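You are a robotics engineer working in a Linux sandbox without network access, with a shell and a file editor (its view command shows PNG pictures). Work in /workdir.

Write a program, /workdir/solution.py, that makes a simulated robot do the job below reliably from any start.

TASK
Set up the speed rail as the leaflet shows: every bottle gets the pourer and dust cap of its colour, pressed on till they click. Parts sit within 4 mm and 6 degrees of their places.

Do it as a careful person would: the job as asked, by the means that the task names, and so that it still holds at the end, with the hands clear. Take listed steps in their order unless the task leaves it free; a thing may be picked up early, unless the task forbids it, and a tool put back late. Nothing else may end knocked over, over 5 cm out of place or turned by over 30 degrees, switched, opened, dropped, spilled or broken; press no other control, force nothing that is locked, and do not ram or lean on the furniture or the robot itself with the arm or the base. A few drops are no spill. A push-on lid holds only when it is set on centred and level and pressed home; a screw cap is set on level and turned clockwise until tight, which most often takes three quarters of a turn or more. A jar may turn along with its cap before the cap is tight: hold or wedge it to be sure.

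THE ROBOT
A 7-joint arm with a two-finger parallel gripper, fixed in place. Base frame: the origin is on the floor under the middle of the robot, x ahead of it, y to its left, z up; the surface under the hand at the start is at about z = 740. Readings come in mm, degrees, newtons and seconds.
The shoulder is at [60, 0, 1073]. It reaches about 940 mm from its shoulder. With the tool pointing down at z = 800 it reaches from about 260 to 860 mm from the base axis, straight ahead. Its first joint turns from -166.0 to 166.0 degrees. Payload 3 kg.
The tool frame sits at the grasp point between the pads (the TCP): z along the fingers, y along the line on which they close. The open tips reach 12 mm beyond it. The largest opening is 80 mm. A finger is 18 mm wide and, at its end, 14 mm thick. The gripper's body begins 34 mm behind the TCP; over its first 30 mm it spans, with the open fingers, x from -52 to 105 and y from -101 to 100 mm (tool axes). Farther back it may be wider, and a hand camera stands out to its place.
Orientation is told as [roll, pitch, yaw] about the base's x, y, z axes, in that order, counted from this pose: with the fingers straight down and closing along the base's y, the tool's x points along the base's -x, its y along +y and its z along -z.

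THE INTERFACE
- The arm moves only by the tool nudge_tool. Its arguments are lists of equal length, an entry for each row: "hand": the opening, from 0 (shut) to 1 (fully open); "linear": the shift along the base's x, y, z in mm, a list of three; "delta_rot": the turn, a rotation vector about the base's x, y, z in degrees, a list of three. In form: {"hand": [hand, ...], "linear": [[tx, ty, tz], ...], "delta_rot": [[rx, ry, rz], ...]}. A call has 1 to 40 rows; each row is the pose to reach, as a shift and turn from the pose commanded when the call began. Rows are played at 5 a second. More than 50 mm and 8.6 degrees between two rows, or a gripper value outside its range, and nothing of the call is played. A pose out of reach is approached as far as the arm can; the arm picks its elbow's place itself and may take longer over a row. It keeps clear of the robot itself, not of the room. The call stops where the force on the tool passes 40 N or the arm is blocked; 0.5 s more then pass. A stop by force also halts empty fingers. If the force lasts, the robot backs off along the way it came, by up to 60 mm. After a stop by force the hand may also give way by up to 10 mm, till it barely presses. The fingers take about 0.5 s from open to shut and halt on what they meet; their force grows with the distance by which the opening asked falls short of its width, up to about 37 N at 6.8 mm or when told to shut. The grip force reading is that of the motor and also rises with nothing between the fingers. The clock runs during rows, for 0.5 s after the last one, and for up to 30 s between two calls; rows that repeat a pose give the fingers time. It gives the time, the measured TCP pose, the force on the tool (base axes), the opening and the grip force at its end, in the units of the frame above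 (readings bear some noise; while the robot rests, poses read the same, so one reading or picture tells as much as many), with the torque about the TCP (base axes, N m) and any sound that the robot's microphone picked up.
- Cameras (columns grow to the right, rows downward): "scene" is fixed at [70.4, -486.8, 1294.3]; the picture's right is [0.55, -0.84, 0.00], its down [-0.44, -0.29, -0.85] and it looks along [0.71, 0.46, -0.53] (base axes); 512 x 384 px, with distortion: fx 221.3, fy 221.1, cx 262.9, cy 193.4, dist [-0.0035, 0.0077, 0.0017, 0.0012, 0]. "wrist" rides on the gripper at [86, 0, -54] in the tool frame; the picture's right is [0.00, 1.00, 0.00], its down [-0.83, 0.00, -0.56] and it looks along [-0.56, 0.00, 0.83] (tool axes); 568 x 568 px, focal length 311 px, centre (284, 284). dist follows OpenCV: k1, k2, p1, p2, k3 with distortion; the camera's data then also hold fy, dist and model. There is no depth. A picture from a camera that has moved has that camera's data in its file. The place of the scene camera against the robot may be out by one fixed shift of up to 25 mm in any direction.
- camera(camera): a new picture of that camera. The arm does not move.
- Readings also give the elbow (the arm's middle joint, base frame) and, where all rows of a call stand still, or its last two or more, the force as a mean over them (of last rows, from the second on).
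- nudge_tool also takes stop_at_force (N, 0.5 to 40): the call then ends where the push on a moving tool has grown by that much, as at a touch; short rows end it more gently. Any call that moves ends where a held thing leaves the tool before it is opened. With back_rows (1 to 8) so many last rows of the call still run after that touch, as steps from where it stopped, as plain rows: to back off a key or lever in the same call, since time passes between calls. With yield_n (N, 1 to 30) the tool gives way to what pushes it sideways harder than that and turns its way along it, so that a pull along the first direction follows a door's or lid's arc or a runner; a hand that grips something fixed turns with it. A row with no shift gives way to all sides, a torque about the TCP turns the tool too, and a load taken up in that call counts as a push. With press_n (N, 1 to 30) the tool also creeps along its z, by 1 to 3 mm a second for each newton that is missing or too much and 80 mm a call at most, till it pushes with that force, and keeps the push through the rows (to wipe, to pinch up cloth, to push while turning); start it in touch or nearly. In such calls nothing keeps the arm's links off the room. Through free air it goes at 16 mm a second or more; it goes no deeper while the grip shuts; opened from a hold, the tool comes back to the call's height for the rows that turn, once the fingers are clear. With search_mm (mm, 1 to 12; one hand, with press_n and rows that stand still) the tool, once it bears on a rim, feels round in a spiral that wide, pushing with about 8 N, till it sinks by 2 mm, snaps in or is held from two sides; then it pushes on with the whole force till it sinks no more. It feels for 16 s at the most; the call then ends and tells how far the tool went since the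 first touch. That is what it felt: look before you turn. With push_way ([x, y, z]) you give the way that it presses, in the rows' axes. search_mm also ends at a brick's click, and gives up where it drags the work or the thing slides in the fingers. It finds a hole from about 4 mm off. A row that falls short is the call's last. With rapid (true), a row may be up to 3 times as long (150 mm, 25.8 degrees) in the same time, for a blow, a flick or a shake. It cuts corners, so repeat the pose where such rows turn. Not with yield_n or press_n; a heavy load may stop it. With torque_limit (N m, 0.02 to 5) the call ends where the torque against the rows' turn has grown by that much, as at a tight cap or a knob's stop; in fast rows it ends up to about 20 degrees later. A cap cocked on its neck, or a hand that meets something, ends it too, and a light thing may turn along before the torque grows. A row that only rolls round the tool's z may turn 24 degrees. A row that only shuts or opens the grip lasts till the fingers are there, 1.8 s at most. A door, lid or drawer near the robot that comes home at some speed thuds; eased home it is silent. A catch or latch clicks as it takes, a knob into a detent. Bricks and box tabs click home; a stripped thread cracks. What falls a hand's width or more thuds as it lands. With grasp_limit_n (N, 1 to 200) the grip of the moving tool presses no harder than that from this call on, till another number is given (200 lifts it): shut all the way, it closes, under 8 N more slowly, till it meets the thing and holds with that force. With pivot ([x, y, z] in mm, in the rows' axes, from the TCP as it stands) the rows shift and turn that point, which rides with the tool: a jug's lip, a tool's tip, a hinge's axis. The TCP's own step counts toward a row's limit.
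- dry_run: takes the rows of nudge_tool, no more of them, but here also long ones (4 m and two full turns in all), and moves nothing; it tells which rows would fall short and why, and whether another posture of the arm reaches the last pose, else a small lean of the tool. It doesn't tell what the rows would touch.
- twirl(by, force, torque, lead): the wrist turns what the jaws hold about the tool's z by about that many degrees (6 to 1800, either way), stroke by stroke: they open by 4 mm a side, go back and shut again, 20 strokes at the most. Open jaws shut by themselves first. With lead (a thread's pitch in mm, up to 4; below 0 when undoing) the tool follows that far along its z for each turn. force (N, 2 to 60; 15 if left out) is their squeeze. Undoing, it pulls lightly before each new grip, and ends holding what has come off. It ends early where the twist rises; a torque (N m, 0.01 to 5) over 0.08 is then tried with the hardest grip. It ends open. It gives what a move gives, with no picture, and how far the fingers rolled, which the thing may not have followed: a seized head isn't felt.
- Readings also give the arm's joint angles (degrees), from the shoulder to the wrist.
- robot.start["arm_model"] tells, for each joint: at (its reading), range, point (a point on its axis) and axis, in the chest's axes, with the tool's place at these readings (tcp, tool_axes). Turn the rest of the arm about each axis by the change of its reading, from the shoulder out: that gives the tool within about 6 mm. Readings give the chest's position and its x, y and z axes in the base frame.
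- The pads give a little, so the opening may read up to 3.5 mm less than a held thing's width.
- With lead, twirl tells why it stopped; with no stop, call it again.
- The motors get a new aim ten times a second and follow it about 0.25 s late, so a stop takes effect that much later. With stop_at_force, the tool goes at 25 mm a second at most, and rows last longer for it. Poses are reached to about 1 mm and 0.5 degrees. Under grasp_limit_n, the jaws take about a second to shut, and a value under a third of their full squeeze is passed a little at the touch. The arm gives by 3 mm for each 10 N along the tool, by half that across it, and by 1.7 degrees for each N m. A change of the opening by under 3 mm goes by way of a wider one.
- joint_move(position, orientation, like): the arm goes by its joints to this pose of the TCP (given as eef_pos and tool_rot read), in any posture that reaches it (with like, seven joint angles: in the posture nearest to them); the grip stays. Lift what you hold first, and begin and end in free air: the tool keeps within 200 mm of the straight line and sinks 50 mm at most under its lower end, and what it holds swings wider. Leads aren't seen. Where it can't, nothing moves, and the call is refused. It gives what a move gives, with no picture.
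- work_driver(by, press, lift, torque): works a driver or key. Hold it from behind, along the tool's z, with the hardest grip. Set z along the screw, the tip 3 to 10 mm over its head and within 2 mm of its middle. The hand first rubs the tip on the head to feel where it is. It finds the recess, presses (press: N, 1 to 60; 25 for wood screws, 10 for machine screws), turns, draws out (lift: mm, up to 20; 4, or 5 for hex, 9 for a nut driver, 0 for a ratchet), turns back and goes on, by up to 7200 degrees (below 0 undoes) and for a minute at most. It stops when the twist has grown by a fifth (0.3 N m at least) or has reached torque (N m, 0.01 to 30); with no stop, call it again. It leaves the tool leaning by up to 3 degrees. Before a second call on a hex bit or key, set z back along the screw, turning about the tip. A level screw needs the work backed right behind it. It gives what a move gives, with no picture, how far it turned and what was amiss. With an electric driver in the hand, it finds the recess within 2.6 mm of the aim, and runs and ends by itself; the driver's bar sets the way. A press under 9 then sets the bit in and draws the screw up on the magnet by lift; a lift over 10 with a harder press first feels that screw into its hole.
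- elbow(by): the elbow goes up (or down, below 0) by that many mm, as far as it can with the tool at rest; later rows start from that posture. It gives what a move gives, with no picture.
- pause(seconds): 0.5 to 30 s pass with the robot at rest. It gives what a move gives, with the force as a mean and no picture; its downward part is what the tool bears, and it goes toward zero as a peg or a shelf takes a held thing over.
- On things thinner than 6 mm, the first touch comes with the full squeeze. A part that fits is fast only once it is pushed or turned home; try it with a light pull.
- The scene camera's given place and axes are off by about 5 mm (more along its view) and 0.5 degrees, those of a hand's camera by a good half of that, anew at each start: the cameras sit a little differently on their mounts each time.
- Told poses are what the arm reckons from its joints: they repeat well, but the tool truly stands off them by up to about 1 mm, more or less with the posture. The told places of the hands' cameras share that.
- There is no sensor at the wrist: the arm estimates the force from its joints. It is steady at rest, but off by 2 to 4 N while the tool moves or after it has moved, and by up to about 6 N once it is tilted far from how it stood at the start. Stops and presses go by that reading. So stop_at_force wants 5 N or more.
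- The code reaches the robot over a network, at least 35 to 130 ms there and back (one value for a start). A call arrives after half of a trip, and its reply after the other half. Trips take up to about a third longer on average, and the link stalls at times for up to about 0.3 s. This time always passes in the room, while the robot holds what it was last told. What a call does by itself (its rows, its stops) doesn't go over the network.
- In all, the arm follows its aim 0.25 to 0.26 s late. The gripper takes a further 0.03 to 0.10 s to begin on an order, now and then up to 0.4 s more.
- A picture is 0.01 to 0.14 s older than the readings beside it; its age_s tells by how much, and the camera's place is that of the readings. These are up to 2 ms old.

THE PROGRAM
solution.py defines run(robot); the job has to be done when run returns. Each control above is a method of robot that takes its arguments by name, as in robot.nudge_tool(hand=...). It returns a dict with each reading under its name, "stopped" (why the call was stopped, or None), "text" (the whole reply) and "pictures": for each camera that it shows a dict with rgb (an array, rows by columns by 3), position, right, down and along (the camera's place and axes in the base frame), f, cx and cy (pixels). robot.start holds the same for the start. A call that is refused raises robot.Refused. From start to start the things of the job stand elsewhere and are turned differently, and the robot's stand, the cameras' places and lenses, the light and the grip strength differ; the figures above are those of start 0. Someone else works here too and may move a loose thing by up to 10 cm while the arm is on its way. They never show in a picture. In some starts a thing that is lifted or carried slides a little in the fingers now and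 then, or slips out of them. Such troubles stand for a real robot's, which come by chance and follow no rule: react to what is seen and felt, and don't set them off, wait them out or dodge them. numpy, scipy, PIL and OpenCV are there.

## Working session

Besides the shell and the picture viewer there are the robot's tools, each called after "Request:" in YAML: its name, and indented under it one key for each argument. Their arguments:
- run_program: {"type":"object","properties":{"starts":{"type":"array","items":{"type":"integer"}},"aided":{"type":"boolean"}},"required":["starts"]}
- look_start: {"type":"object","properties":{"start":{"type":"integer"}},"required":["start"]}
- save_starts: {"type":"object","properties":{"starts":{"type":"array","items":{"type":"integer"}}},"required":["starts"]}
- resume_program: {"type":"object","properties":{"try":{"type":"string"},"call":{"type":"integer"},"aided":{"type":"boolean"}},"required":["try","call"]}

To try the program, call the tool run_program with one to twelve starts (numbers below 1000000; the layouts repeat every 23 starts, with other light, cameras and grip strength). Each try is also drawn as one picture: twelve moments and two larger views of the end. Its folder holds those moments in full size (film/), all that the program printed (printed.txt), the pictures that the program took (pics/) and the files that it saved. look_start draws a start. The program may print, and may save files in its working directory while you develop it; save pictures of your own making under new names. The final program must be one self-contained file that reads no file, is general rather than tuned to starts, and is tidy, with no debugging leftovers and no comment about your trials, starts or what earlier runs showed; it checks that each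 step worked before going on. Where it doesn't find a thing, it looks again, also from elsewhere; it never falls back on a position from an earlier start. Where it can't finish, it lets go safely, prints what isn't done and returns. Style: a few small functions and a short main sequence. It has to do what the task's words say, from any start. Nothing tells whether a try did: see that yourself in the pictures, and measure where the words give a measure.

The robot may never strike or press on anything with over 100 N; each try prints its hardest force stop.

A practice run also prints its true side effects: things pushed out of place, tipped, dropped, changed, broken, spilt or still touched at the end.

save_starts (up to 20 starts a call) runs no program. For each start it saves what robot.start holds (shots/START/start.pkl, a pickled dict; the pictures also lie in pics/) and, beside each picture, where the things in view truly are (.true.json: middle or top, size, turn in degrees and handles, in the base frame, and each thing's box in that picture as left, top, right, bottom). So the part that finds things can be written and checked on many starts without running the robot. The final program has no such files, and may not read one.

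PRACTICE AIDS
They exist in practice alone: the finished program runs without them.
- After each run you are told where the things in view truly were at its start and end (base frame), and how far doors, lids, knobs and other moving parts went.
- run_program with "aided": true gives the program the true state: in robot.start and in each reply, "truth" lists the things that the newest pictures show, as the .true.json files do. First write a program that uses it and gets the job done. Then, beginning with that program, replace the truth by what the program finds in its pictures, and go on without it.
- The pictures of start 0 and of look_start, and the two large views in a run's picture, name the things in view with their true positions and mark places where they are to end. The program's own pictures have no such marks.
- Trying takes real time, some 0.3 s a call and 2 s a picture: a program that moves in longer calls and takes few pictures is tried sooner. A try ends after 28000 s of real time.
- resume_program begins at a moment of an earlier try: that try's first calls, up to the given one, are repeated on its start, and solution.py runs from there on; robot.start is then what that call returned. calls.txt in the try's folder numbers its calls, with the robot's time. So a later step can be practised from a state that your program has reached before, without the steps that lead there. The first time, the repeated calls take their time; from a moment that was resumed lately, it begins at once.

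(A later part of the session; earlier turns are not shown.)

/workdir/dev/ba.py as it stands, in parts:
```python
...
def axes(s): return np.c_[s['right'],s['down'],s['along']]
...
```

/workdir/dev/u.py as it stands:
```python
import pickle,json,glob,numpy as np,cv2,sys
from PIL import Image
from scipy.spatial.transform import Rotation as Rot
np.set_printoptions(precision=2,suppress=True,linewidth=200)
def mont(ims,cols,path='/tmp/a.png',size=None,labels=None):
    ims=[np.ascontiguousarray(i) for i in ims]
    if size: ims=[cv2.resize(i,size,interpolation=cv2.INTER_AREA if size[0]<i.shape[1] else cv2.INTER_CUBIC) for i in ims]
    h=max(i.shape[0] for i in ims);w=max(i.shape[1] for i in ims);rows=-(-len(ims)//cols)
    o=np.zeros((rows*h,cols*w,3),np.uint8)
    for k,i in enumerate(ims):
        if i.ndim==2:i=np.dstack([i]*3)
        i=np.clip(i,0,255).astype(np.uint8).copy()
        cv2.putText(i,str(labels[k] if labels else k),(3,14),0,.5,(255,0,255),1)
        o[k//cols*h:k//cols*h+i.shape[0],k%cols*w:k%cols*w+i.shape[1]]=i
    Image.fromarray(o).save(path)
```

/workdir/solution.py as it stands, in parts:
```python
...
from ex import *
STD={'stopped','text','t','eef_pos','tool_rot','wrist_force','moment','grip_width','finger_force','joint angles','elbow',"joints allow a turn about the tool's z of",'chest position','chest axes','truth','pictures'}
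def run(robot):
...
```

View /tmp/a.png

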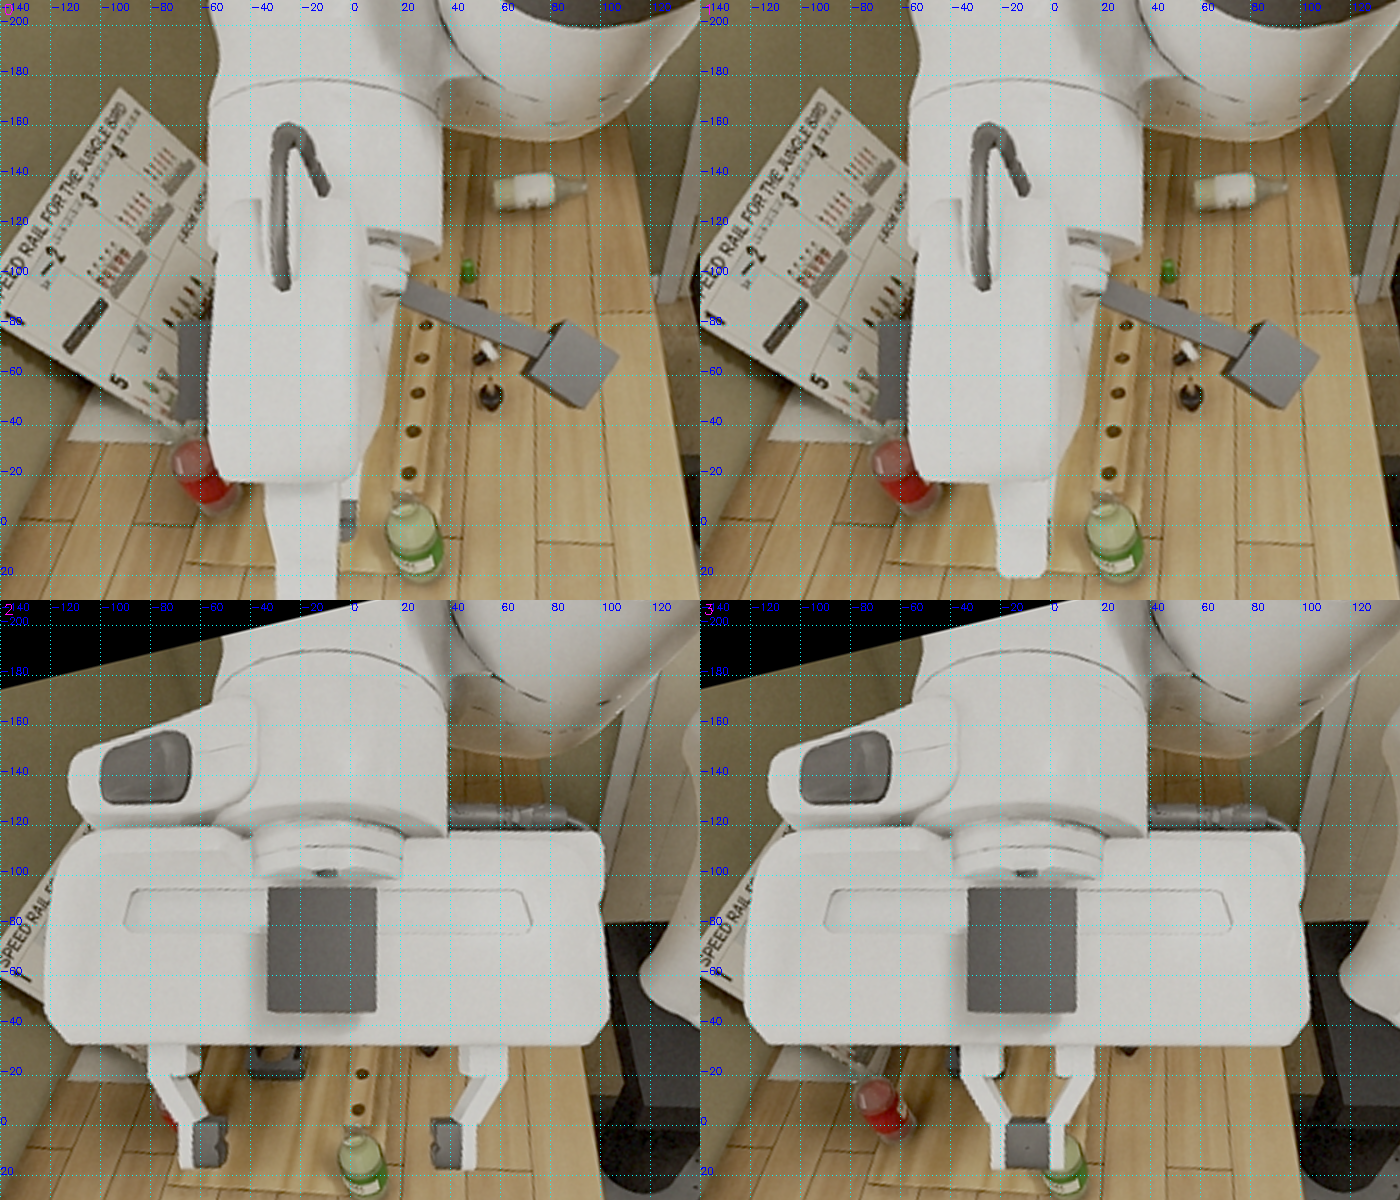

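```bash
cd /workdir; cat > t.py <<'E'
import sys;sys.path.insert(0,'dev')
from ba import *
from ex import E
S,L=pickle.load(open('runs/004_start1/shots.pkl','rb'))
for s in S[:13]:
    p,R,r=[l for l in L if l[2]['t']==s['read']['t']][0]
    print(R.T@(s['position']-p),Rot.from_matrix(R.T@axes(s)).as_euler('xyz',True),s['age_s'])
E
python3 t.py
```

```text
[ 86.71  -0.3  -53.73] [-34.24  -0.01  90.04] 0.026
[ 86.23  -0.2  -54.52] [-34.11   0.09  89.99] 0.028
[ 86.07   0.05 -54.37] [-34.22  -0.07  90.19] 0.036
[ 86.06   0.09 -54.07] [-34.27  -0.05  90.06] 0.028
[ 85.95   0.72 -53.54] [-34.27  -0.05  90.09] 0.046
[ 86.06  -0.8  -54.  ] [-34.3    0.1   90.04] 0.038
[ 86.55  -0.61 -53.63] [-34.43  -0.01  89.9 ] 0.048
[ 85.99  -0.22 -53.74] [-34.27  -0.04  90.11] 0.033
[ 86.13  -0.3  -53.65] [-34.38   0.05  90.16] 0.043
[ 85.95  -0.5  -53.79] [-34.35   0.05  90.15] 0.024
[ 86.22  -0.1  -54.59] [-33.95  -0.01  90.22] 0.048
[ 86.7    0.5  -53.72] [-34.3   -0.11  90.11] 0.037
[ 86.3   -0.83 -53.26] [-34.52   0.11  89.92] 0.042
```

```bash
mkdir -p /workdir/src; cd /workdir; cat > src/a_model.py <<'E'
"""Sets up the speed rail as its leaflet shows: bottles (labels to the front), pourers, dust caps, jigger.

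Lengths are in mm, angles in degrees, and poses are 4 x 4 matrices. The bench frame lies under the
middle of the rail, with x toward the leaflet, y along the rail to the left and z as in the base frame.
"""
from dataclasses import dataclass, field
from itertools import product

import cv2
import numpy as np
from numpy.linalg import inv, norm
from scipy import ndimage
from scipy.optimize import least_squares
from scipy.spatial.transform import Rotation

X, Y, UP = np.eye(3)
TOOL_DOWN = np.diag([-1.0, 1.0, -1.0])
TABLE, BOARD, POCKET_FLOOR, BLOCK_TOP, RAIL_TOP = 740.0, 750.0, 756.0, 774.0, 782.0
COLOURS = ("black", "yellow", "white", "red", "green")
POCKET_X = 3.0
POCKET_Y = dict(black=176.0, yellow=104.0, white=32.0, red=-40.0, green=-112.0, steel=-179.0)
BLOCK_HOLES = [(-130.0, 48.0 + 56 * k, BLOCK_TOP) for k in range(5)]

# Boxes in the bench frame, each as its lowest and its highest corner.
BOARD_BOX = ((-166, -379, 700), (122, 379, BOARD))
RAIL_BOX = ((-42, -215, 700), (42, 215, RAIL_TOP))
BLOCK_BOX = ((-149, 24, 700), (-111, 296, BLOCK_TOP))
PEG_BOXES = [((-134, -52 - 56 * k, 700), (-126, -44 - 56 * k, 763)) for k in range(5)]
WALL_BOX = ((380, -2000, 0), (900, 2000, 2500))


class Trouble(Exception):
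    """A step did not work out."""


# ---------------------------------------------------------------- geometry

def unit(v):
    return v / np.maximum(norm(v, axis=-1, keepdims=True), 1e-9)


def heading(degrees, rise=0.0):
    """Unit vectors with this compass direction and this rise over the level."""
    a, b = np.broadcast_arrays(np.radians(degrees), np.radians(rise))
    return np.stack([np.cos(a) * np.cos(b), np.sin(a) * np.cos(b), np.sin(b)], -1)


def bearing(v):
    return np.degrees(np.arctan2(v[..., 1], v[..., 0]))


def between(a, b):
    return np.degrees(np.arccos(np.clip((a * b).sum(-1), -1, 1)))


def wrap(degrees):
    return (degrees + 180) % 360 - 180


def turn(vector):
    """Rotation matrices of rotation vectors."""
    vector = np.array(vector, float)
    return Rotation.from_rotvec(vector.reshape(-1, 3), degrees=True).as_matrix().reshape(vector.shape + (3,))


def turn_vector(matrix):
    return Rotation.from_matrix(matrix).as_rotvec(degrees=True)


def swing(a, b):
    """The shortest rotation vector that takes direction a to direction b."""
    return unit(np.cross(a, b)) * between(a, b)[..., None]


def frame(rotation, place):
    pose = np.zeros(np.broadcast_shapes(np.shape(rotation)[:-2], np.shape(place)[:-1]) + (4, 4))
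    pose[..., :3, :3], pose[..., :3, 3], pose[..., 3, 3] = rotation, place, 1
    return pose


def shifted(pose, by):
    return frame(pose[..., :3, :3], pose[..., :3, 3] + by)


def apply(pose, points):
    """Points of a frame in its parent's axes; several poses give one set of points each."""
    place = pose[:3, 3] if pose.ndim == 2 else pose[..., None, :3, 3]
    return np.asarray(points, float) @ np.swapaxes(pose[..., :3, :3], -1, -2) + place


def grid(*axes):
    return np.stack(np.meshgrid(*axes, indexing="ij"), -1).reshape(-1, len(axes)).astype(float)


def box_distance(points, box):
    low, high = np.array(box, float)
    out = np.abs(points - (low + high) / 2) - (high - low) / 2
    x, y, z = np.moveaxis(out, -1, 0)
    outside = np.sqrt(np.maximum(x, 0) ** 2 + np.maximum(y, 0) ** 2 + np.maximum(z, 0) ** 2)
    return outside + np.minimum(np.maximum(np.maximum(x, y), z), 0)


# ---------------------------------------------------------------- the parts and the bench

class Shape:
    """A solid of revolution: convex pieces, each a finish and a profile of (height, radius)."""

    def __init__(self, name, pieces, rises):
        self.name, self.rises = name, rises
        self.pieces = [(finish, np.array(profile, float)) for finish, profile in pieces]
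        self.profile = np.vstack([profile for _, profile in self.pieces])
        self.length, self.radius = self.profile.max(0)
        painted = [profile for finish, profile in self.pieces if finish == "paint"] or [self.profile]
        self.middle = painted[0][[0, -1], 0].mean()
        height, out = np.meshgrid(np.arange(-40, 190, 0.5), np.arange(0, 70, 0.5), indexing="ij")
        solid = (out <= self.radius_at(height)) & (height >= 0) & (height <= self.length)
        self.field = (ndimage.distance_transform_edt(~solid) - ndimage.distance_transform_edt(solid)) / 2

    def radius_at(self, height):
        return np.interp(height, *self.profile.T)

    def distance(self, points, foot, axis):
        offset = points - foot
        height = offset @ axis
        out = np.sqrt(np.maximum(np.einsum("...i,...i", offset, offset) - height ** 2, 0))
        h, r = np.clip(height, -40, 189), np.minimum(out, 69)
        return self.field[(2 * h + 80.5).astype(int), (2 * r + 0.5).astype(int)] + np.hypot(height - h, out - r)

    def depth(self, axis):
        """How far the lowest point lies under the foot."""
        rise = axis[..., 2:]
        return (self.profile[:, 1] * np.sqrt(np.maximum(1 - rise ** 2, 0)) - self.profile[:, 0] * rise).max(-1)

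    def skin(self, foot, axis):
        """Points all over the surface."""
        heights = np.linspace(0, self.length, 10)
        rings = np.vstack([self.profile, np.c_[heights, self.radius_at(heights)]])
        around = heading(np.arange(0, 360, 30)) @ turn(swing(UP, axis)).T
        return (foot + rings[:, None, :1] * axis + rings[:, None, 1:] * around).reshape(-1, 3)


# The last argument lists by how much the axis rises in each way that the part can lie.
BOTTLE = Shape("bottle", [("glass", [(0, 22), (3, 25), (33, 25)]), ("paint", [(33, 25.4), (85, 25.4)]),
                          ("glass", [(85, 25), (95, 25), (118, 12.5)]), ("glass", [(118, 12.5), (145, 13.2)])], [-1])
POURER = Shape("pourer", [("black", [(0, 5.8), (8, 8.2), (19, 8.8)]), ("paint", [(19, 14.5), (31, 14.5)]),
                          ("steel", [(31, 5.2), (60, 3)])], [21, -8])
CAP = Shape("dust cap", [("paint", [(0, 8.8), (29.5, 8.6), (33.5, 6.2), (35, 3)])], [0])
JIGGER = Shape("jigger", [("steel", [(0, 18), (35, 10)]), ("steel", [(35, 10), (83, 20.5)])], [2])


@dataclass(eq=False)
class Part:
    shape: Shape
    colour: str
    foot: np.ndarray = None
    axis: np.ndarray = None
    done: bool = False

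    def __str__(self):
        return f"{self.colour} {self.shape.name}"

    @property
    def middle(self):
        return self.foot + self.shape.middle * self.axis


@dataclass
class World:
    """What is known of the room: the frames of the bench and of the leaflet's foot, and the parts."""
    parts: list = field(default_factory=list)
    bench: np.ndarray = None
    leaflet: np.ndarray = None
    leaflet_box: tuple = ((0, -330, 0), (60, 330, 320))

    def placed(self, but=()):
        return [part for part in self.parts if part.foot is not None and part not in but]

    def pocket(self, colour):
        return apply(self.bench, (POCKET_X, POCKET_Y[colour], POCKET_FLOOR))

    def ground(self, points):
        """The height of the table or board under these points."""
        flat = apply(inv(self.bench), points) * (1, 1, 0) + (0, 0, TABLE)
        return np.where(box_distance(flat, BOARD_BOX) < 0, BOARD, TABLE)

    def distance(self, points, parts):
        """From each point to the nearest of the fixtures and of these parts."""
        nearest = points[..., 2] - TABLE
        if self.bench is None:
            return nearest - 200
        local = apply(inv(self.bench), points)
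        nearest = np.minimum(nearest, box_distance(local, WALL_BOX))
        nearest = np.minimum(nearest, box_distance(apply(inv(self.leaflet), points), self.leaflet_box))
        low = points[..., 2] < RAIL_TOP + 100
        for box in [BOARD_BOX, RAIL_BOX, BLOCK_BOX] + PEG_BOXES:
            nearest[low] = np.minimum(nearest[low], box_distance(local[low], box))
        for part in parts:
            near = (np.abs(points[..., 0] - part.middle[0]) < 150) & (np.abs(points[..., 1] - part.middle[1]) < 150)
            nearest[near] = np.minimum(nearest[near], part.shape.distance(points[near], part.foot, part.axis))
        return nearest
E
cat > src/b_arm.py <<'E'
# ---------------------------------------------------------------- the arm

CAMERA_MOUNT = frame(turn((0, -34.2, 0)) @ turn((0, 0, 90)), (86.2, 0, -53.8))


def box_balls(low, high, radius):
    """Balls (x, y, z, radius) that line a box from within."""
    low, high = np.add(low, radius), np.subtract(high, radius)
    centres = grid(*[np.linspace(a, b, 2 + int((b - a) / (2.4 * radius))) for a, b in zip(low, high)])
    centres = centres[(np.isclose(centres, low) | np.isclose(centres, high)).any(1)]
    return np.c_[centres, np.full(len(centres), radius)]


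PAD_BALLS = box_balls((-9, 0, -6), (9, 15, 12), 3)
FINGER_BALLS = np.vstack([PAD_BALLS, box_balls((-10, 9, -20), (10, 23, -6), 5), box_balls((-11, 9, -36), (11, 27, -18), 5)])
BODY_BALLS = np.vstack([box_balls((-20, -102, -50), (20, 102, -34), 6), box_balls((-24, -105, -125), (24, 105, -46), 14),
                        box_balls((-53, -17, -84), (-22, 17, -43), 5), box_balls((70, -24, -88), (114, 24, -42), 10),
                        [(50, 0, -82, 16), (0, 0, -130, 48), (0, -75, -138, 28), (0, 75, -138, 28)]])


def hand_balls(opening):
    """The hand in the tool frame; the two pads come first."""
    left = FINGER_BALLS + (0, opening / 2, 0, 0)
    return np.vstack([np.stack([left, left * (1, -1, 1, 1)], 1).reshape(-1, 4), BODY_BALLS])


class Chain:
    """The arm's kinematics, to tell beforehand what it reaches and where its wrist will be."""

    def __init__(self, start):
        model, chest = start["arm_model"], np.array(start["chest position"])
        self.at, self.limits = np.array(model["at"]), np.array(model["range"]).T
        self.points, self.axes = np.array(model["point"]) + chest, unit(np.array(model["axis"]))
        self.tool = frame(read_pose(start)[:3, :3], model["tcp"] + chest)

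    def forward(self, angles):
        """The tool's poses, and a point on each joint's axis and that axis."""
        pose, points, axes = frame(np.eye(3), np.zeros((len(angles), 3))), [], []
        for point, axis, change in zip(self.points, self.axes, (angles - self.at).T):
            points.append(pose[:, :3, :3] @ point + pose[:, :3, 3])
            axes.append(pose[:, :3, :3] @ axis)
            rotation = turn(change[:, None] * axis)
            pose = pose @ frame(rotation, point - rotation @ point)
        return pose @ self.tool, np.stack(points, 1), np.stack(axes, 1)

    def solve(self, poses):
        """Elbow-up joint angles for these poses, and the degrees left to the nearest limit (-1: out of reach)."""
        side = bearing(poses[:, :3, 3] - self.points[0])
        easy = np.tile([0.0, 15, 0, 105, 0, 60, 0], (len(poses), 1))
        centre = self.limits[:, 6].mean()
        easy[:, 0], easy[:, 6] = side, centre + wrap(side - lean_and_yaw(poses)[1] - centre)
        angles, freedom = easy.copy(), np.array([1, 1, 0.3, 1, 1, 1, 1])
        for step in range(24):
            now, points, axes = self.forward(angles)
            error = np.c_[(poses - now)[:, :3, 3] / 5, turn_vector(poses[:, :3, :3] @ now[:, :3, :3].transpose(0, 2, 1))]
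            lever = np.cross(axes, now[:, None, :3, 3] - points) * np.radians(1) / 5
            effect = np.concatenate([lever, axes], 2) * freedom[:, None]
            pull = -angles * (0, 0, 1, 0, 0.05, 0, 0) * (step < 18)
            rest = error - np.einsum("njk,nj->nk", effect, pull)
            push = np.linalg.solve(effect.transpose(0, 2, 1) @ effect + 0.003 * np.eye(6), rest[..., None])
            change = ((effect @ push)[..., 0] + pull) * freedom
            angles += change / np.maximum(np.abs(change).max(1, keepdims=True) / 25, 1)
            angles[:, 3] = np.maximum(angles[:, 3], 32)
        angles[:, 6] = centre + wrap(angles[:, 6] - centre)
        room = np.minimum(np.minimum(angles - self.limits[0], self.limits[1] - angles).min(1), angles[:, 3] - 32)
        return angles, np.where(norm(error, axis=1) < 0.3, room, -1)

    def balls(self, angles):
        """Centres and radii of balls around the wrist and the forearm."""
        tool, points, _ = self.forward(angles)
        elbow, wrist = points[:, 3], points[:, 4]
        centres = [tool[:, :3, 3] - back * tool[:, :3, 2] for back in (180, 240)]
        centres += [wrist + share * (elbow - wrist) for share in (0, 0.25, 0.5)]
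        return np.stack(centres, 1), np.array([55, 55, 85, 80, 70])


def read_pose(reply):
    return frame(Rotation.from_euler("xyz", reply["tool_rot"], degrees=True).as_matrix() @ TOOL_DOWN, reply["eef_pos"])


def tool_rotation(lean, yaw):
    return turn(lean) @ turn(np.multiply.outer(yaw, UP)) @ TOOL_DOWN


def lean_and_yaw(pose):
    """The inverse of tool_rotation."""
    lean = swing(-UP, pose[..., :3, 2])
    return lean, bearing(-(turn(-lean) @ pose[..., :3, :3])[..., 0])


def interpolate(a, b, shoulder, step):
    """Poses after a up to b, on an arc round the shoulder and turning the way that the last joint allows."""
    ends = []
    for pose in (a, b):
        out, (lean, yaw) = pose[:3, 3] - shoulder, lean_and_yaw(pose)
        ends.append(np.r_[bearing(out), norm(out[:2]), out[2], bearing(out) + 45 + wrap(yaw - bearing(out) - 45), lean])
    change = ends[1] - ends[0]
    length = norm([np.radians(change[0]) * max(ends[0][1], ends[1][1]), *change[1:3]])
    count = int(max(length, 5.5 * (abs(change[3]) + norm(change[4:]))) / step) + 1
    way = ends[0] + np.linspace(0, 1, count + 1)[1:, None] * change
    return frame(tool_rotation(way[:, 4:], way[:, 3]), shoulder + heading(way[:, 0]) * way[:, 1:2] + UP * way[:, 2:3])


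def line(a, b, step):
    """Poses after a up to b on a straight line."""
    shift, rotation = (b - a)[:3, 3], turn_vector(b[:3, :3] @ a[:3, :3].T)
    share = np.linspace(0, 1, 2 + int(max(norm(shift), 5.5 * norm(rotation)) / step))[1:, None]
    return frame(turn(share * rotation) @ a[:3, :3], a[:3, 3] + share * shift)


class Arm:
    """Moves the tool clear of all that the world holds, and keeps the commanded pose."""

    def __init__(self, robot, world):
        self.robot, self.world, self.reply = robot, world, robot.start
        self.chain, self.pose, self.opening = Chain(robot.start), read_pose(robot.start), 80.0
        self.held = None  # the part in the fingers, with its place in the tool frame
        self.heard = ""

    def play(self, poses, settle=0, **options):
        """Runs through the poses; returns why the robot stopped early, if it did."""
        poses = np.array(list(poses) + [poses[-1]] * settle)
        for rows in np.array_split(poses, (len(poses) + 39) // 40):
            self.reply = self.robot.nudge_tool(**self.rows(rows), **options)
            self.heard += f" {self.reply.get('heard', '')}"
            short = self.reply["stopped"] or ("out of reach" if "out of reach" in self.reply["text"] else None)
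            self.pose = read_pose(self.reply) if short else rows[-1]
            if short:
                return short
        return None

    def rows(self, poses):
        return dict(hand=[self.opening / 80] * len(poses), linear=(poses - self.pose)[:, :3, 3].tolist(),
                    delta_rot=turn_vector(poses[:, :3, :3] @ self.pose[:3, :3].T).tolist())

    def grip(self, opening):
        self.opening = float(opening)
        self.play([self.pose], settle=2)
        return self.reply["grip_width"]

    def clearance(self, poses):
        """The room left round the hand, its load and the wrist at each pose; -99 where it is out of reach."""
        balls = hand_balls(self.reply["grip_width"])
        if self.held:
            skin = self.held.shape.skin(self.held.foot, self.held.axis)
            balls = np.vstack([balls, np.c_[skin, np.zeros(len(skin))]])
        parts = self.world.placed()
        hand = (self.world.distance(apply(poses, balls[:, :3]), parts) - balls[:, 3]).min(1)
        return np.minimum(hand, self.wrist_clearance(poses, parts)[0])

    def wrist_clearance(self, poses, parts):
        angles, room = self.chain.solve(poses)
        centres, radii = self.chain.balls(angles)
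        return np.where(room > 1, (self.world.distance(centres, parts) - radii).min(1), -99), room

    def routes(self, goal):
        """Lists of waypoints to the goal, the lowest first."""
        def drawn_in(pose, height, reach, upright):
            out = (pose[:3, 3] - self.chain.points[0]) * (1, 1, 0)
            lean, yaw = lean_and_yaw(pose)
            place = pose[:3, 3] + unit(out) * (np.clip(norm(out), 380, reach) - norm(out))
            return frame(tool_rotation(lean * (not upright), yaw), (*place[:2], max(height, place[2])))

        yield [goal]
        lowest = min(self.pose[2, 3], goal[2, 3], 1000)
        for reach, upright in ((999, False), (640, False), (520, True)):
            for height in np.arange(lowest + 30, 1150, 40):
                yield [drawn_in(pose, height, reach, upright) for pose in (self.pose, goal)] + [goal]

    def travel(self, goal):
        """Goes through free air to the goal."""
        ends = np.array([self.pose, goal])
        at_ends = np.clip(self.clearance(ends), -5, 25) - 2
        for route in self.routes(goal):
            legs = zip([self.pose] + route, route)
            poses = np.vstack([interpolate(a, b, self.chain.points[0], 20 if self.held else 36) for a, b in legs])
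            from_ends = norm(poses[:, None, :3, 3] - ends[:, :3, 3], axis=2)
            if (self.clearance(poses) >= np.minimum((at_ends + from_ends / 6).min(1), 25)).all() and self.reaches(poses):
                stop = self.play(poses, settle=2)
                if stop:
                    raise Trouble(stop)
                return
        raise Trouble("no free way for the arm")

    def reaches(self, poses):
        some = poses[::-1][::(len(poses) + 39) // 40][::-1]
        return "would fall short" not in self.robot.dry_run(**self.rows(some))["text"]
E
cat > dev/collect.py <<'E'
import pickle, time
def proj(pic,P):
    q=(P-pic['position'])@np.c_[pic['right'],pic['down'],pic['along']]
    return q[...,:2]/q[...,2:]*pic['f']+283.5
def rough_rail(pic):
    h,s,v=np.moveaxis(cv2.cvtColor(pic['rgb'],cv2.COLOR_RGB2HSV).astype(int),2,0)
    M=dict(red=((h<8)|(h>170))&(s>110)&(v>60),green=(h>38)&(h<80)&(s>90)&(v>30),grey=(s<75)&(v<215))
    def blobs(m):
        n,_,st,c=cv2.connectedComponentsWithStats(m.astype(np.uint8));c=c[1:][st[1:,4]>20]
        d=np.c_[(c-283.5)/pic['f'],np.ones(len(c))]@np.array([pic['right'],pic['down'],pic['along']])
        return pic['position']+d*((RAIL_TOP-pic['position'][2])/d[:,2:])
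    best=(0,None)
    for r,g in product(blobs(M['red']),blobs(M['green'])):
        if 60<norm(r-g)<85:
          for da in (-4,-2,0,2,4):
            y=turn((0,0,da))@unit(r-g);x=np.cross(y,UP);B=frame(np.c_[x,y,UP],((r+g)/2+77*y+34*x)*(1,1,0))
            uv=proj(pic,apply(B,np.r_[grid([37],np.arange(-205,210,15),[782]),grid([-37,-20,0,20],[-208,-148,-76,-4,68,140,209],[782])])).round().astype(int)
            ok=((uv>=0)&(uv<568)).all(1);sc=M['grey'][uv[ok,1],uv[ok,0]].sum()/len(uv)-abs(da)*.002
            if sc>best[0]:best=(sc,B)
    return best
def cands(arm,t,dists,aim=8):
    side=bearing(t-arm.chain.points[0])
    g=grid(dists,[-70,-35,0,35,70,110],[-25,-10,5,20,35],[-25,0,25])
    R=turn((side+g[:,1:2])*UP)@turn(g[:,3:4]*X)@turn(g[:,2:3]*Y)@TOOL_DOWN
    d=R@turn((0,-aim,0))@CAMERA_MOUNT[:3,2]
    P=frame(R,t-g[:,:1]*d-R@CAMERA_MOUNT[:3,3])
    ok=arm.chain.solve(P)[1]>12;P,d,g=P[ok],d[ok],g[ok]
    ok=arm.clearance(P)>25
    return P[ok],d[ok],g[ok]
def run(robot):
    w=World();arm=Arm(robot,w);shots=[];log=open('log.txt','w')
    def snap(tag,c='wrist'):
        r=robot.camera(camera=c);shots.append(dict(r['pictures'][c],tag=tag,cam=c,pose=arm.pose,read={k:v for k,v in arm.reply.items() if k not in('truth','pictures')},truth=r['truth']))
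        print(tag,np.round(arm.chain.solve(arm.pose[None])[0][0]),np.round(arm.reply['joint angles']),round(time.process_time()),file=log,flush=True)
        return shots[-1]
    side=bearing(arm.pose[:3,3]-arm.chain.points[0])
    home=lambda a:frame(turn(a*UP)@turn(5*Y)@TOOL_DOWN,arm.chain.points[0]*(1,1,0)+heading(a)*430+UP*1130)
    arm.play(line(arm.pose,shifted(arm.pose,UP*(1130-arm.pose[2,3])),40))
    H=home(15)
    r=robot.joint_move(position=H[:3,3].tolist(),orientation=Rotation.from_matrix(H[:3,:3]@TOOL_DOWN).as_euler('xyz',True).tolist(),like=arm.chain.solve(H[None])[0][0].tolist())
    print(r['text'],H[:3,3],robot.dry_run(hand=[1],linear=[[0,0,5]],delta_rot=[[0,0,0]])['text'],file=log);arm.reply=r;arm.pose=H
    T={t['name']:t for t in snap('scene','scene')['truth']+robot.start['truth']}
    best=(0,None)
    for a in (15,45,-15):
        arm.travel(home(a));best=max(best,rough_rail(snap('over')),key=lambda b:b[0])
    w.bench=best[1];w.leaflet=w.bench@frame(turn(30*Y),(140,0,740));print(best,file=log)
    for n,t in T.items():
        sh=[s for s in (BOTTLE,POURER,CAP,JIGGER) if s.name in n][0];c=np.array(t['centre'])
        for ax in ([UP] if t['tilt']<10 else heading(np.arange(0,360,45),90-t['tilt'])):
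            w.parts.append(Part(sh,n,c-ax*sh.length/2,ax))
    rng=np.random.default_rng(0)
    def look(t,dists,n,tag,seen,skip=''):
        P,d,g=cands(arm,t,dists)
        if not len(P): print('no view',tag);return
        los=w.distance(t-d[:,None]*np.arange(30,200,8)[:,None],[p for p in w.parts if p.colour!=skip]).min(1)
        base=np.minimum(los,15)*3*bool(skip)-g[:,0]/8-between(d,-UP)*.4-abs(g[:,1])*.05-abs(g[:,3])*.1
        for k in range(n):
            sc=base+np.minimum(np.min([between(d,s) for s in seen],0),45) if seen else base
            for i in np.argsort(-sc)[:4]:
                try: arm.travel(P[i])
                except Trouble as e: print(tag,e,file=log);continue
                snap(tag);seen.append(d[i]);break
    byaw=bearing(w.bench[:3,0])
    for yaw,pitch,roll in [(0,-10,0),(70,20,0),(0,10,25),(-70,20,0),(0,10,-25),(0,35,0)]:
        R=turn((byaw+yaw)*UP)@turn(roll*X)@turn(pitch*Y)@TOOL_DOWN;d=R@turn((0,-8,0))@CAMERA_MOUNT[:3,2]
        try: arm.travel(frame(R,apply(w.bench,(-70,50,780))-350*d-R@CAMERA_MOUNT[:3,3]));snap('cal')
        except Trouble as e: print('cal',yaw,pitch,roll,e)
    for u,v in [(-170,-380),(120,-380),(120,-130),(-170,-130),(-170,130),(120,130),(120,380),(-170,380)]:
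        look(apply(w.bench,(u,v,760)),[330,380,430],2,'survey',[])
    for n,t in sorted(T.items(),key=lambda i:-bearing(np.array(i[1]['centre']))):
        look(np.array(t['centre']),[170,210,260,320] if 'bottle' not in n else [210,260,320],3,n,[],n)
    for s in shots: s['rgb']=cv2.imencode('.png',s['rgb'])[1]
    pickle.dump(dict(shots=shots,bench=w.bench,truth=T),open('shots.pkl','wb'))
E
cat src/a_model.py src/b_arm.py dev/collect.py > solution.py
cat > t.py <<'E'
import pickle,time
from solution import *
np.set_printoptions(precision=1,suppress=True,linewidth=200)
s=pickle.load(open('shots/1/start.pkl','rb'));ch=Chain(s)
S,L=pickle.load(open('runs/004_start1/shots.pkl','rb'))
P=np.array([read_pose(s['read']) for s in S]);Q=np.array([s['read']['joint angles'] for s in S])
print(norm((ch.forward(Q)[0]-P)[:,:3,3],axis=1).max(),len(hand_balls(30)))
t=time.time();q,room=ch.solve(P);print(time.time()-t)
for a,b,r in list(zip(q,Q,room))[4:37:2]:print(a,b,round(r))
t=time.time();ch.solve(np.tile(P,(20,1,1)));print(time.time()-t)
print(CAMERA_MOUNT)
E
python3 t.py
```

```text
1.138905244976941 298
0.010429859161376953
[ -4.    2.    0.  122.4  18.1  52.9  95.6] [  0.1   2.   -4.  122.4  18.3  52.9  95.4] 23
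[-18.2   9.    0.1 118.1  24.2  67.5 -29.3] [  0.2   9.5 -19.1 118.   27.1  68.6 -31.4] 56
[ 23.4  17.3   0.  103.    4.2  68.8  21.7] [ 22.1  17.3   1.5 103.    3.8  68.7  22.1] 71
[ -0.   -5.4  -0.  130.5   0.1  30.2   0.1] [  4.9  -5.4  -4.8 130.5  -0.9  30.2   0.8] 43
[ 14.2  11.4  -0.1 102.1 -19.8  55.7  63.7] [ 23.3  11.5  -9.9 102.3 -17.3  55.2  62.2] 55
[-22.8  60.    0.3  32.   18.5  81.7 -71. ] [-25.   65.3   9.1  22.   10.1  85.4 -68.6] -1
[-0.1 32.7  0.  93.5  0.1 68.8  0.3] [-3.1 32.7  3.6 93.6 -2.  68.8  1.6] 61
[ 13.4  13.5   0.  120.6   4.   60.5  11.3] [  5.2  13.6   8.5 120.6   1.8  60.5  13. ] 53
[  1.8  18.9   0.  137.7   0.8  38.4   1.3] [ -0.6  18.9   2.2 137.7  -0.5  38.4   2.3] 36
[ -1.2  11.2  -0.  153.3  -0.1  15.3  49.3] [-10.1  11.3   7.7 153.2  -5.9  15.4  53.4] 21
[-14.4  16.4   0.2 163.  -14.7 -24.4   0.7] [ 130.5  -21.4 -136.3  162.3   23.8  -25.2  -34.9] 9
[-45.9  13.3   0.1 135.4  14.8  49.2  22.9] [  75.5  -24.6 -123.   135.5  -12.8   48.8   43.3] 39
[  35.7    3.5    0.1  142.3   78.4   19.1 -106.5] [ 117.9   37.9  -87.4  142.    98.2   52.5 -107.8] 32
[ 45.7   0.3  -0.  113.8  -0.   65.5  46. ] [ 121.9   57.6 -103.1  109.3   55.5   90.     9. ] 60
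[ 44.2  -6.8  -0.1 125.1  53.1  39.9   8.6] [ 134.3   39.1 -107.6  122.3   85.6   72.4   -3. ] 49
[  37.1   -8.2   -0.1  131.6  112.7   59.7 -129.6] [ 145.4   22.7 -115.3  133.4  122.1   76.8 -121.8] 42
[ 37.2  -8.2  -0.1 131.6 112.9  59.7 -39.4] [ 152.2   18.3 -120.4  133.   120.1   72.8  -33.6] 42
0.07212495803833008
[[  0.   -0.8  -0.6  86.2]
 [  1.    0.    0.    0. ]
 [  0.   -0.6   0.8 -53.8]
 [  0.    0.    0.    1. ]]
```

Request:
run_program:
  starts: [0,12]
  aided: true

```text
start 0: the program ran to its end; ended at 325 s after 223 calls; force stops 0; side effects: none; picture: runs/006_start0/film.png
truly, at the start (base frame, mm): small rum bottle middle [775.0, -396.0, 822.0], turned 46.0 degrees; small pineapple bottle middle [452.0, 13.0, 812.0], turned -6.0 degrees; small syrup bottle middle [753.0, -101.0, 822.0], turned -154.0 degrees; small bitter bottle middle [740.0, 390.0, 812.0], turned 64.0 degrees; small lime bottle middle [824.0, 278.0, 812.0], turned -7.0 degrees; short jigger middle [434.0, -337.0, 760.0], turned -94.0 degrees; black pourer middle [480.0, -66.0, 770.0], turned 171.0 degrees; black dust cap middle [588.0, 146.0, 768.0], turned 148.0 degrees; yellow pourer middle [447.0, 110.0, 770.0], turned 102.0 degrees; yellow dust cap middle [453.0, -182.0, 758.0], turned 101.0 degrees; white pourer middle [454.0, 286.0, 770.0], turned 166.0 degrees; white dust cap middle [534.0, -370.0, 768.0], turned 23.0 degrees; red pourer middle [625.0, 346.0, 780.0], turned -81.0 degrees; red dust cap middle [752.0, -233.0, 768.0], turned -75.0 degrees; green pourer middle [714.0, 247.0, 780.0], turned 115.0 degrees; green dust cap middle [673.0, -277.0, 768.0], turned 26.0 degrees
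truly, at the end (base frame, mm): small rum bottle middle [775.0, -396.0, 822.0], turned 46.0 degrees; small pineapple bottle middle [452.0, 13.0, 812.0], turned -6.0 degrees; small syrup bottle middle [753.0, -101.0, 822.0], turned -154.0 degrees; small bitter bottle middle [740.0, 390.0, 812.0], turned 64.0 degrees; small lime bottle middle [824.0, 278.0, 812.0], turned -7.0 degrees; short jigger middle [434.0, -337.0, 760.0], turned -94.0 degrees; black pourer middle [480.0, -66.0, 770.0], turned 171.0 degrees; black dust cap middle [563.0, 237.0, 768.0], turned 148.0 degrees; yellow pourer middle [447.0, 110.0, 770.0], turned 102.0 degrees; yellow dust cap middle [453.0, -182.0, 758.0], turned 101.0 degrees; white pourer middle [454.0, 286.0, 770.0], turned 166.0 degrees; white dust cap middle [534.0, -370.0, 768.0], turned 23.0 degrees; red pourer middle [625.0, 346.0, 780.0], turned -81.0 degrees; green pourer middle [714.0, 247.0, 780.0], turned 115.0 degrees; speed rail middle [660.0, -20.0, 766.0], turned -90.0 degrees; bottle board middle [638.0, -20.0, 757.0], turned -90.0 degrees

start 12: the program ran to its end; ended at 359 s after 223 calls; force stops 0; side effects: none; picture: runs/006_start12/film.png
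truly, at the start (base frame, mm): small rum bottle middle [752.0, 147.0, 822.0], turned -45.0 degrees; small pineapple bottle middle [321.0, 431.0, 812.0], turned -81.0 degrees; small syrup bottle middle [795.0, 226.0, 822.0], turned -83.0 degrees; small bitter bottle middle [252.0, 503.0, 812.0], turned 41.0 degrees; small lime bottle middle [422.0, 766.0, 822.0], turned -37.0 degrees; short jigger middle [565.0, 195.0, 760.0], turned 133.0 degrees; black pourer middle [450.0, 511.0, 780.0], turned 82.0 degrees; black dust cap middle [752.0, 302.0, 768.0], turned -2.0 degrees; yellow pourer middle [511.0, 379.0, 780.0], turned 110.0 degrees; yellow dust cap middle [607.0, 313.0, 768.0], turned 72.0 degrees; white pourer middle [764.0, 466.0, 780.0], turned -121.0 degrees; white dust cap middle [520.0, 457.0, 768.0], turned 120.0 degrees; red pourer middle [309.0, 648.0, 780.0], turned -145.0 degrees; red dust cap middle [729.0, 254.0, 768.0], turned 24.0 degrees; green pourer middle [359.0, 823.0, 770.0], turned 164.0 degrees; green dust cap middle [652.0, 539.0, 768.0], turned 50.0 degrees
truly, at the end (base frame, mm): small rum bottle middle [752.0, 147.0, 822.0], turned -45.0 degrees; small pineapple bottle middle [321.0, 431.0, 812.0], turned -81.0 degrees; small syrup bottle middle [795.0, 226.0, 822.0], turned -83.0 degrees; small bitter bottle middle [252.0, 503.0, 812.0], turned 41.0 degrees; small lime bottle middle [422.0, 766.0, 822.0], turned -37.0 degrees; short jigger middle [565.0, 195.0, 760.0], turned 133.0 degrees; black pourer middle [450.0, 511.0, 780.0], turned 82.0 degrees; black dust cap middle [752.0, 302.0, 768.0], turned -2.0 degrees; yellow pourer middle [511.0, 379.0, 780.0], turned 110.0 degrees; yellow dust cap middle [607.0, 313.0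, 768.0], turned 72.0 degrees; white pourer middle [764.0, 466.0, 780.0], turned -121.0 degrees; white dust cap middle [520.0, 457.0, 768.0], turned 120.0 degrees; red pourer middle [309.0, 648.0, 780.0], turned -145.0 degrees; red dust cap middle [729.0, 254.0, 768.0], turned 24.0 degrees; green pourer middle [359.0, 823.0, 770.0], turned 164.0 degrees; green dust cap middle [652.0, 539.0, 768.0], turned 50.0 degrees
```

```bash
cd /workdir; for d in runs/00[67]*; do head -22 $d/log.txt | cut -c1-150; tail -n +23 $d/log.txt | awk 'NR%6==0' | cut -c1-150; grep -c "no free" $d/log.txt; done
```

```text
t: 2.7
eef_pos: [475.5, 111.0, 1129.4]
tool_rot: [-0.1, 5.1, 14.8]
wrist_force: [-0.6, 2.9, -0.3]
moment: [-0.18, -0.06, -0.07]
grip_width: 79.9
finger_force: 0.0
joint angles: [14.8, -19.6, 0.2, 129.7, 0.0, 75.0, 0.1]
elbow: [33.1, -7.1, 1398.0]
chest position: [0.1, -0.1, 1073.0]
chest axes: [[1.0, 0.0, 0.0], [0.0, 1.0, 0.0], [0.0, 0.0, 1.0]] [ 475.3481053   111.19218939 1130.        ] every row is in reach
scene [ 15. -20.   0. 130.  -0.  75.   0.] [ 15. -20.   0. 130.   0.  75.   0.] 0
over [ 15. -20.   0. 130.  -0.  75.   0.] [ 15. -20.   0. 130.  -0.  75.   0.] 0
over [ 45. -20.   0. 130.  -0.  75.   0.] [ 29. -20.  14. 130.   5.  75.  -4.] 1
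over [-15. -20.   0. 130.  -0.  75.   0.] [ -1. -20. -12. 130.  -4.  75.   4.] 1
(np.float64(0.9821428571428571), array([[ 9.99975991e-01,  6.92946712e-03,  0.00000000e+00,
         6.56519570e+02],
       [-6.92946712e-03,  9.99975991e-01,  0.00000000e+00,
        -1.83716716e+01],
       [ 0.00000000e+00,  0.00000000e+00,  1.00000000e+00,
         0.00000000e+00],
       [ 0.00000000e+00,  0.00000000e+00,  0.00000000e+00,
cal [ 24.  -1.   0. 132. -19.  71.  37.] [ 17.  -1.   7. 132. -19.  71.  36.] 1
survey [-20.  53.   0.  50.  30.  94.  59.] [-18.  53.  -4.  50.  34.  95.  58.] 1
survey [ 0. 51.  0. 54. 30. 93. 59.] [-5. 51. 10. 54. 23. 92. 61.] 2
white pourer [ 36.  32.  -0. 107.  -0.  76.   0.] [ 19.  33.  19. 107.  -9.  77.   7.] 2
small bitter bottle [ 37.  48.  -0.  71. -40.  59. -82.] [ 23.  51.  23.  70. -58.  67. -76.] 3
small lime bottle [ 28.  56.  -1.  58. -38.  63. -86.] [ 16.  58.  22.  56. -58.  70. -81.] 3
yellow pourer [ 16.  20.  -0. 126.  -0.  68.   0.] [-11.  23.  27. 126. -10.  69.   8.] 3
small syrup bottle [-18.  48.   0.  67.  30.  85.  53.] [ -8.  49. -16.  66.  41.  88.  49.] 4
red dust cap [-28.  61.   0.  52.  30.  86.  54.] [-18.  63. -19.  51.  46.  91.  50.] 4
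green dust cap [-15.  50.  -0.  77. -31.  74. -46.] [ -2.  51. -18.  78. -17.  71. -53.] 5
white dust cap [-38.  52.  -0.  71.  -0.  92.   0.] [-25.  53. -19.  71.  13.  93.  -7.] 5
0
t: 3.3
eef_pos: [475.1, 110.9, 1130.2]
tool_rot: [0.2, 5.1, 15.0]
wrist_force: [-0.3, -0.2, -0.3]
moment: [-0.06, 0.06, -0.04]
grip_width: 80.0
finger_force: 0.1
joint angles: [15.0, -19.7, -0.1, 129.7, 0.2, 75.0, -0.1]
elbow: [32.0, -7.0, 1398.0]
chest position: [-0.0, -0.1, 1072.9]
chest axes: [[1.0, -0.0001, 0.0], [0.0001, 1.0, 0.0], [0.0, 0.0, 1.0]] [ 475.3481053   111.19218939 1130.        ] every row is in reach
scene [ 15. -20.   0. 130.  -0.  75.   0.] [ 15. -20.  -0. 130.   0.  75.  -0.] 0
over [ 15. -20.   0. 130.  -0.  75.   0.] [ 15. -20.   0. 130.   0.  75.   0.] 0
over [ 45. -20.   0. 130.  -0.  75.   0.] [ 29. -20.  14. 130.   5.  75.  -4.] 0
over [-15. -20.   0. 130.  -0.  75.   0.] [ -1. -20. -13. 130.  -4.  75.   4.] 1
(np.float64(1.0), array([[  0.70881139,  -0.70539805,   0.        , 589.24591938],
       [  0.70539805,   0.70881139,   0.        , 490.98096379],
       [ -0.        ,   0.        ,   1.        ,   0.        ],
       [  0.        ,   0.        ,   0.        ,   1.        ]]))
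cal [ 48.  -7.   0. 149.  -1.  28.   4.] [ 30.  -7.  18. 148.   3.  28.   1.] 1
cal [ 46.  21.  -0.  97. -20.  71. -61.] [ 30.  22.  19.  97. -26.  73. -57.] 1
cal [ 30.  14.   0. 112.  22.  72. -27.] [ 16.  14.  15. 112.  19.  71. -24.] 1
survey [ 20.  48.  -1.  71. -46.  35. -69.] [ 24.  48.  -8.  72. -39.  33. -72.] 1
survey [56. 29. -0. 87. -0. 99. -0.] [43. 30. 16. 87. -6. 99.  4.] 2
survey [ 83.  47.  -0.  59. -17. 105. -29.] [ 72.  48.  20.  58. -28. 108. -24.] 2
red pourer [ 61.  43.   0.  89.  27.  61. -25.] [30. 51. 39. 90. -7. 57. -6.] 2
small lime bottle [  60.   49.    0.   75.   10.   31. -121.] [ 28.  61.  47.  72. -49.  40. -92.] 3
black pourer [56. 53. -0. 67. -2. 85. 75.] [55. 53.  2. 68. -3. 85. 76.] 3
green dust cap [43. 67.  0. 45.  3. 72. 34.] [39. 67.  8. 45. -4. 72. 36.] 4
white pourer [36. 62. -0. 55. -7. 54. 42.] [ 33.  63.   6.  55. -14.  55.  44.] 4
black dust cap [24. 52.  0. 72.  3. 60. 34.] [ 11.  54.  19.  72. -14.  61.  42.] 4
short jigger [ 21.  17.  -0. 143.  -0.   9.   0.] [  3.  18.  14. 142. -21.  11.  16.] 5
small rum bottle [  2.  35.   0.  91.  26.  66. -24.] [-19.  38.  27.  92.   9.  63. -14.] 5
0
```

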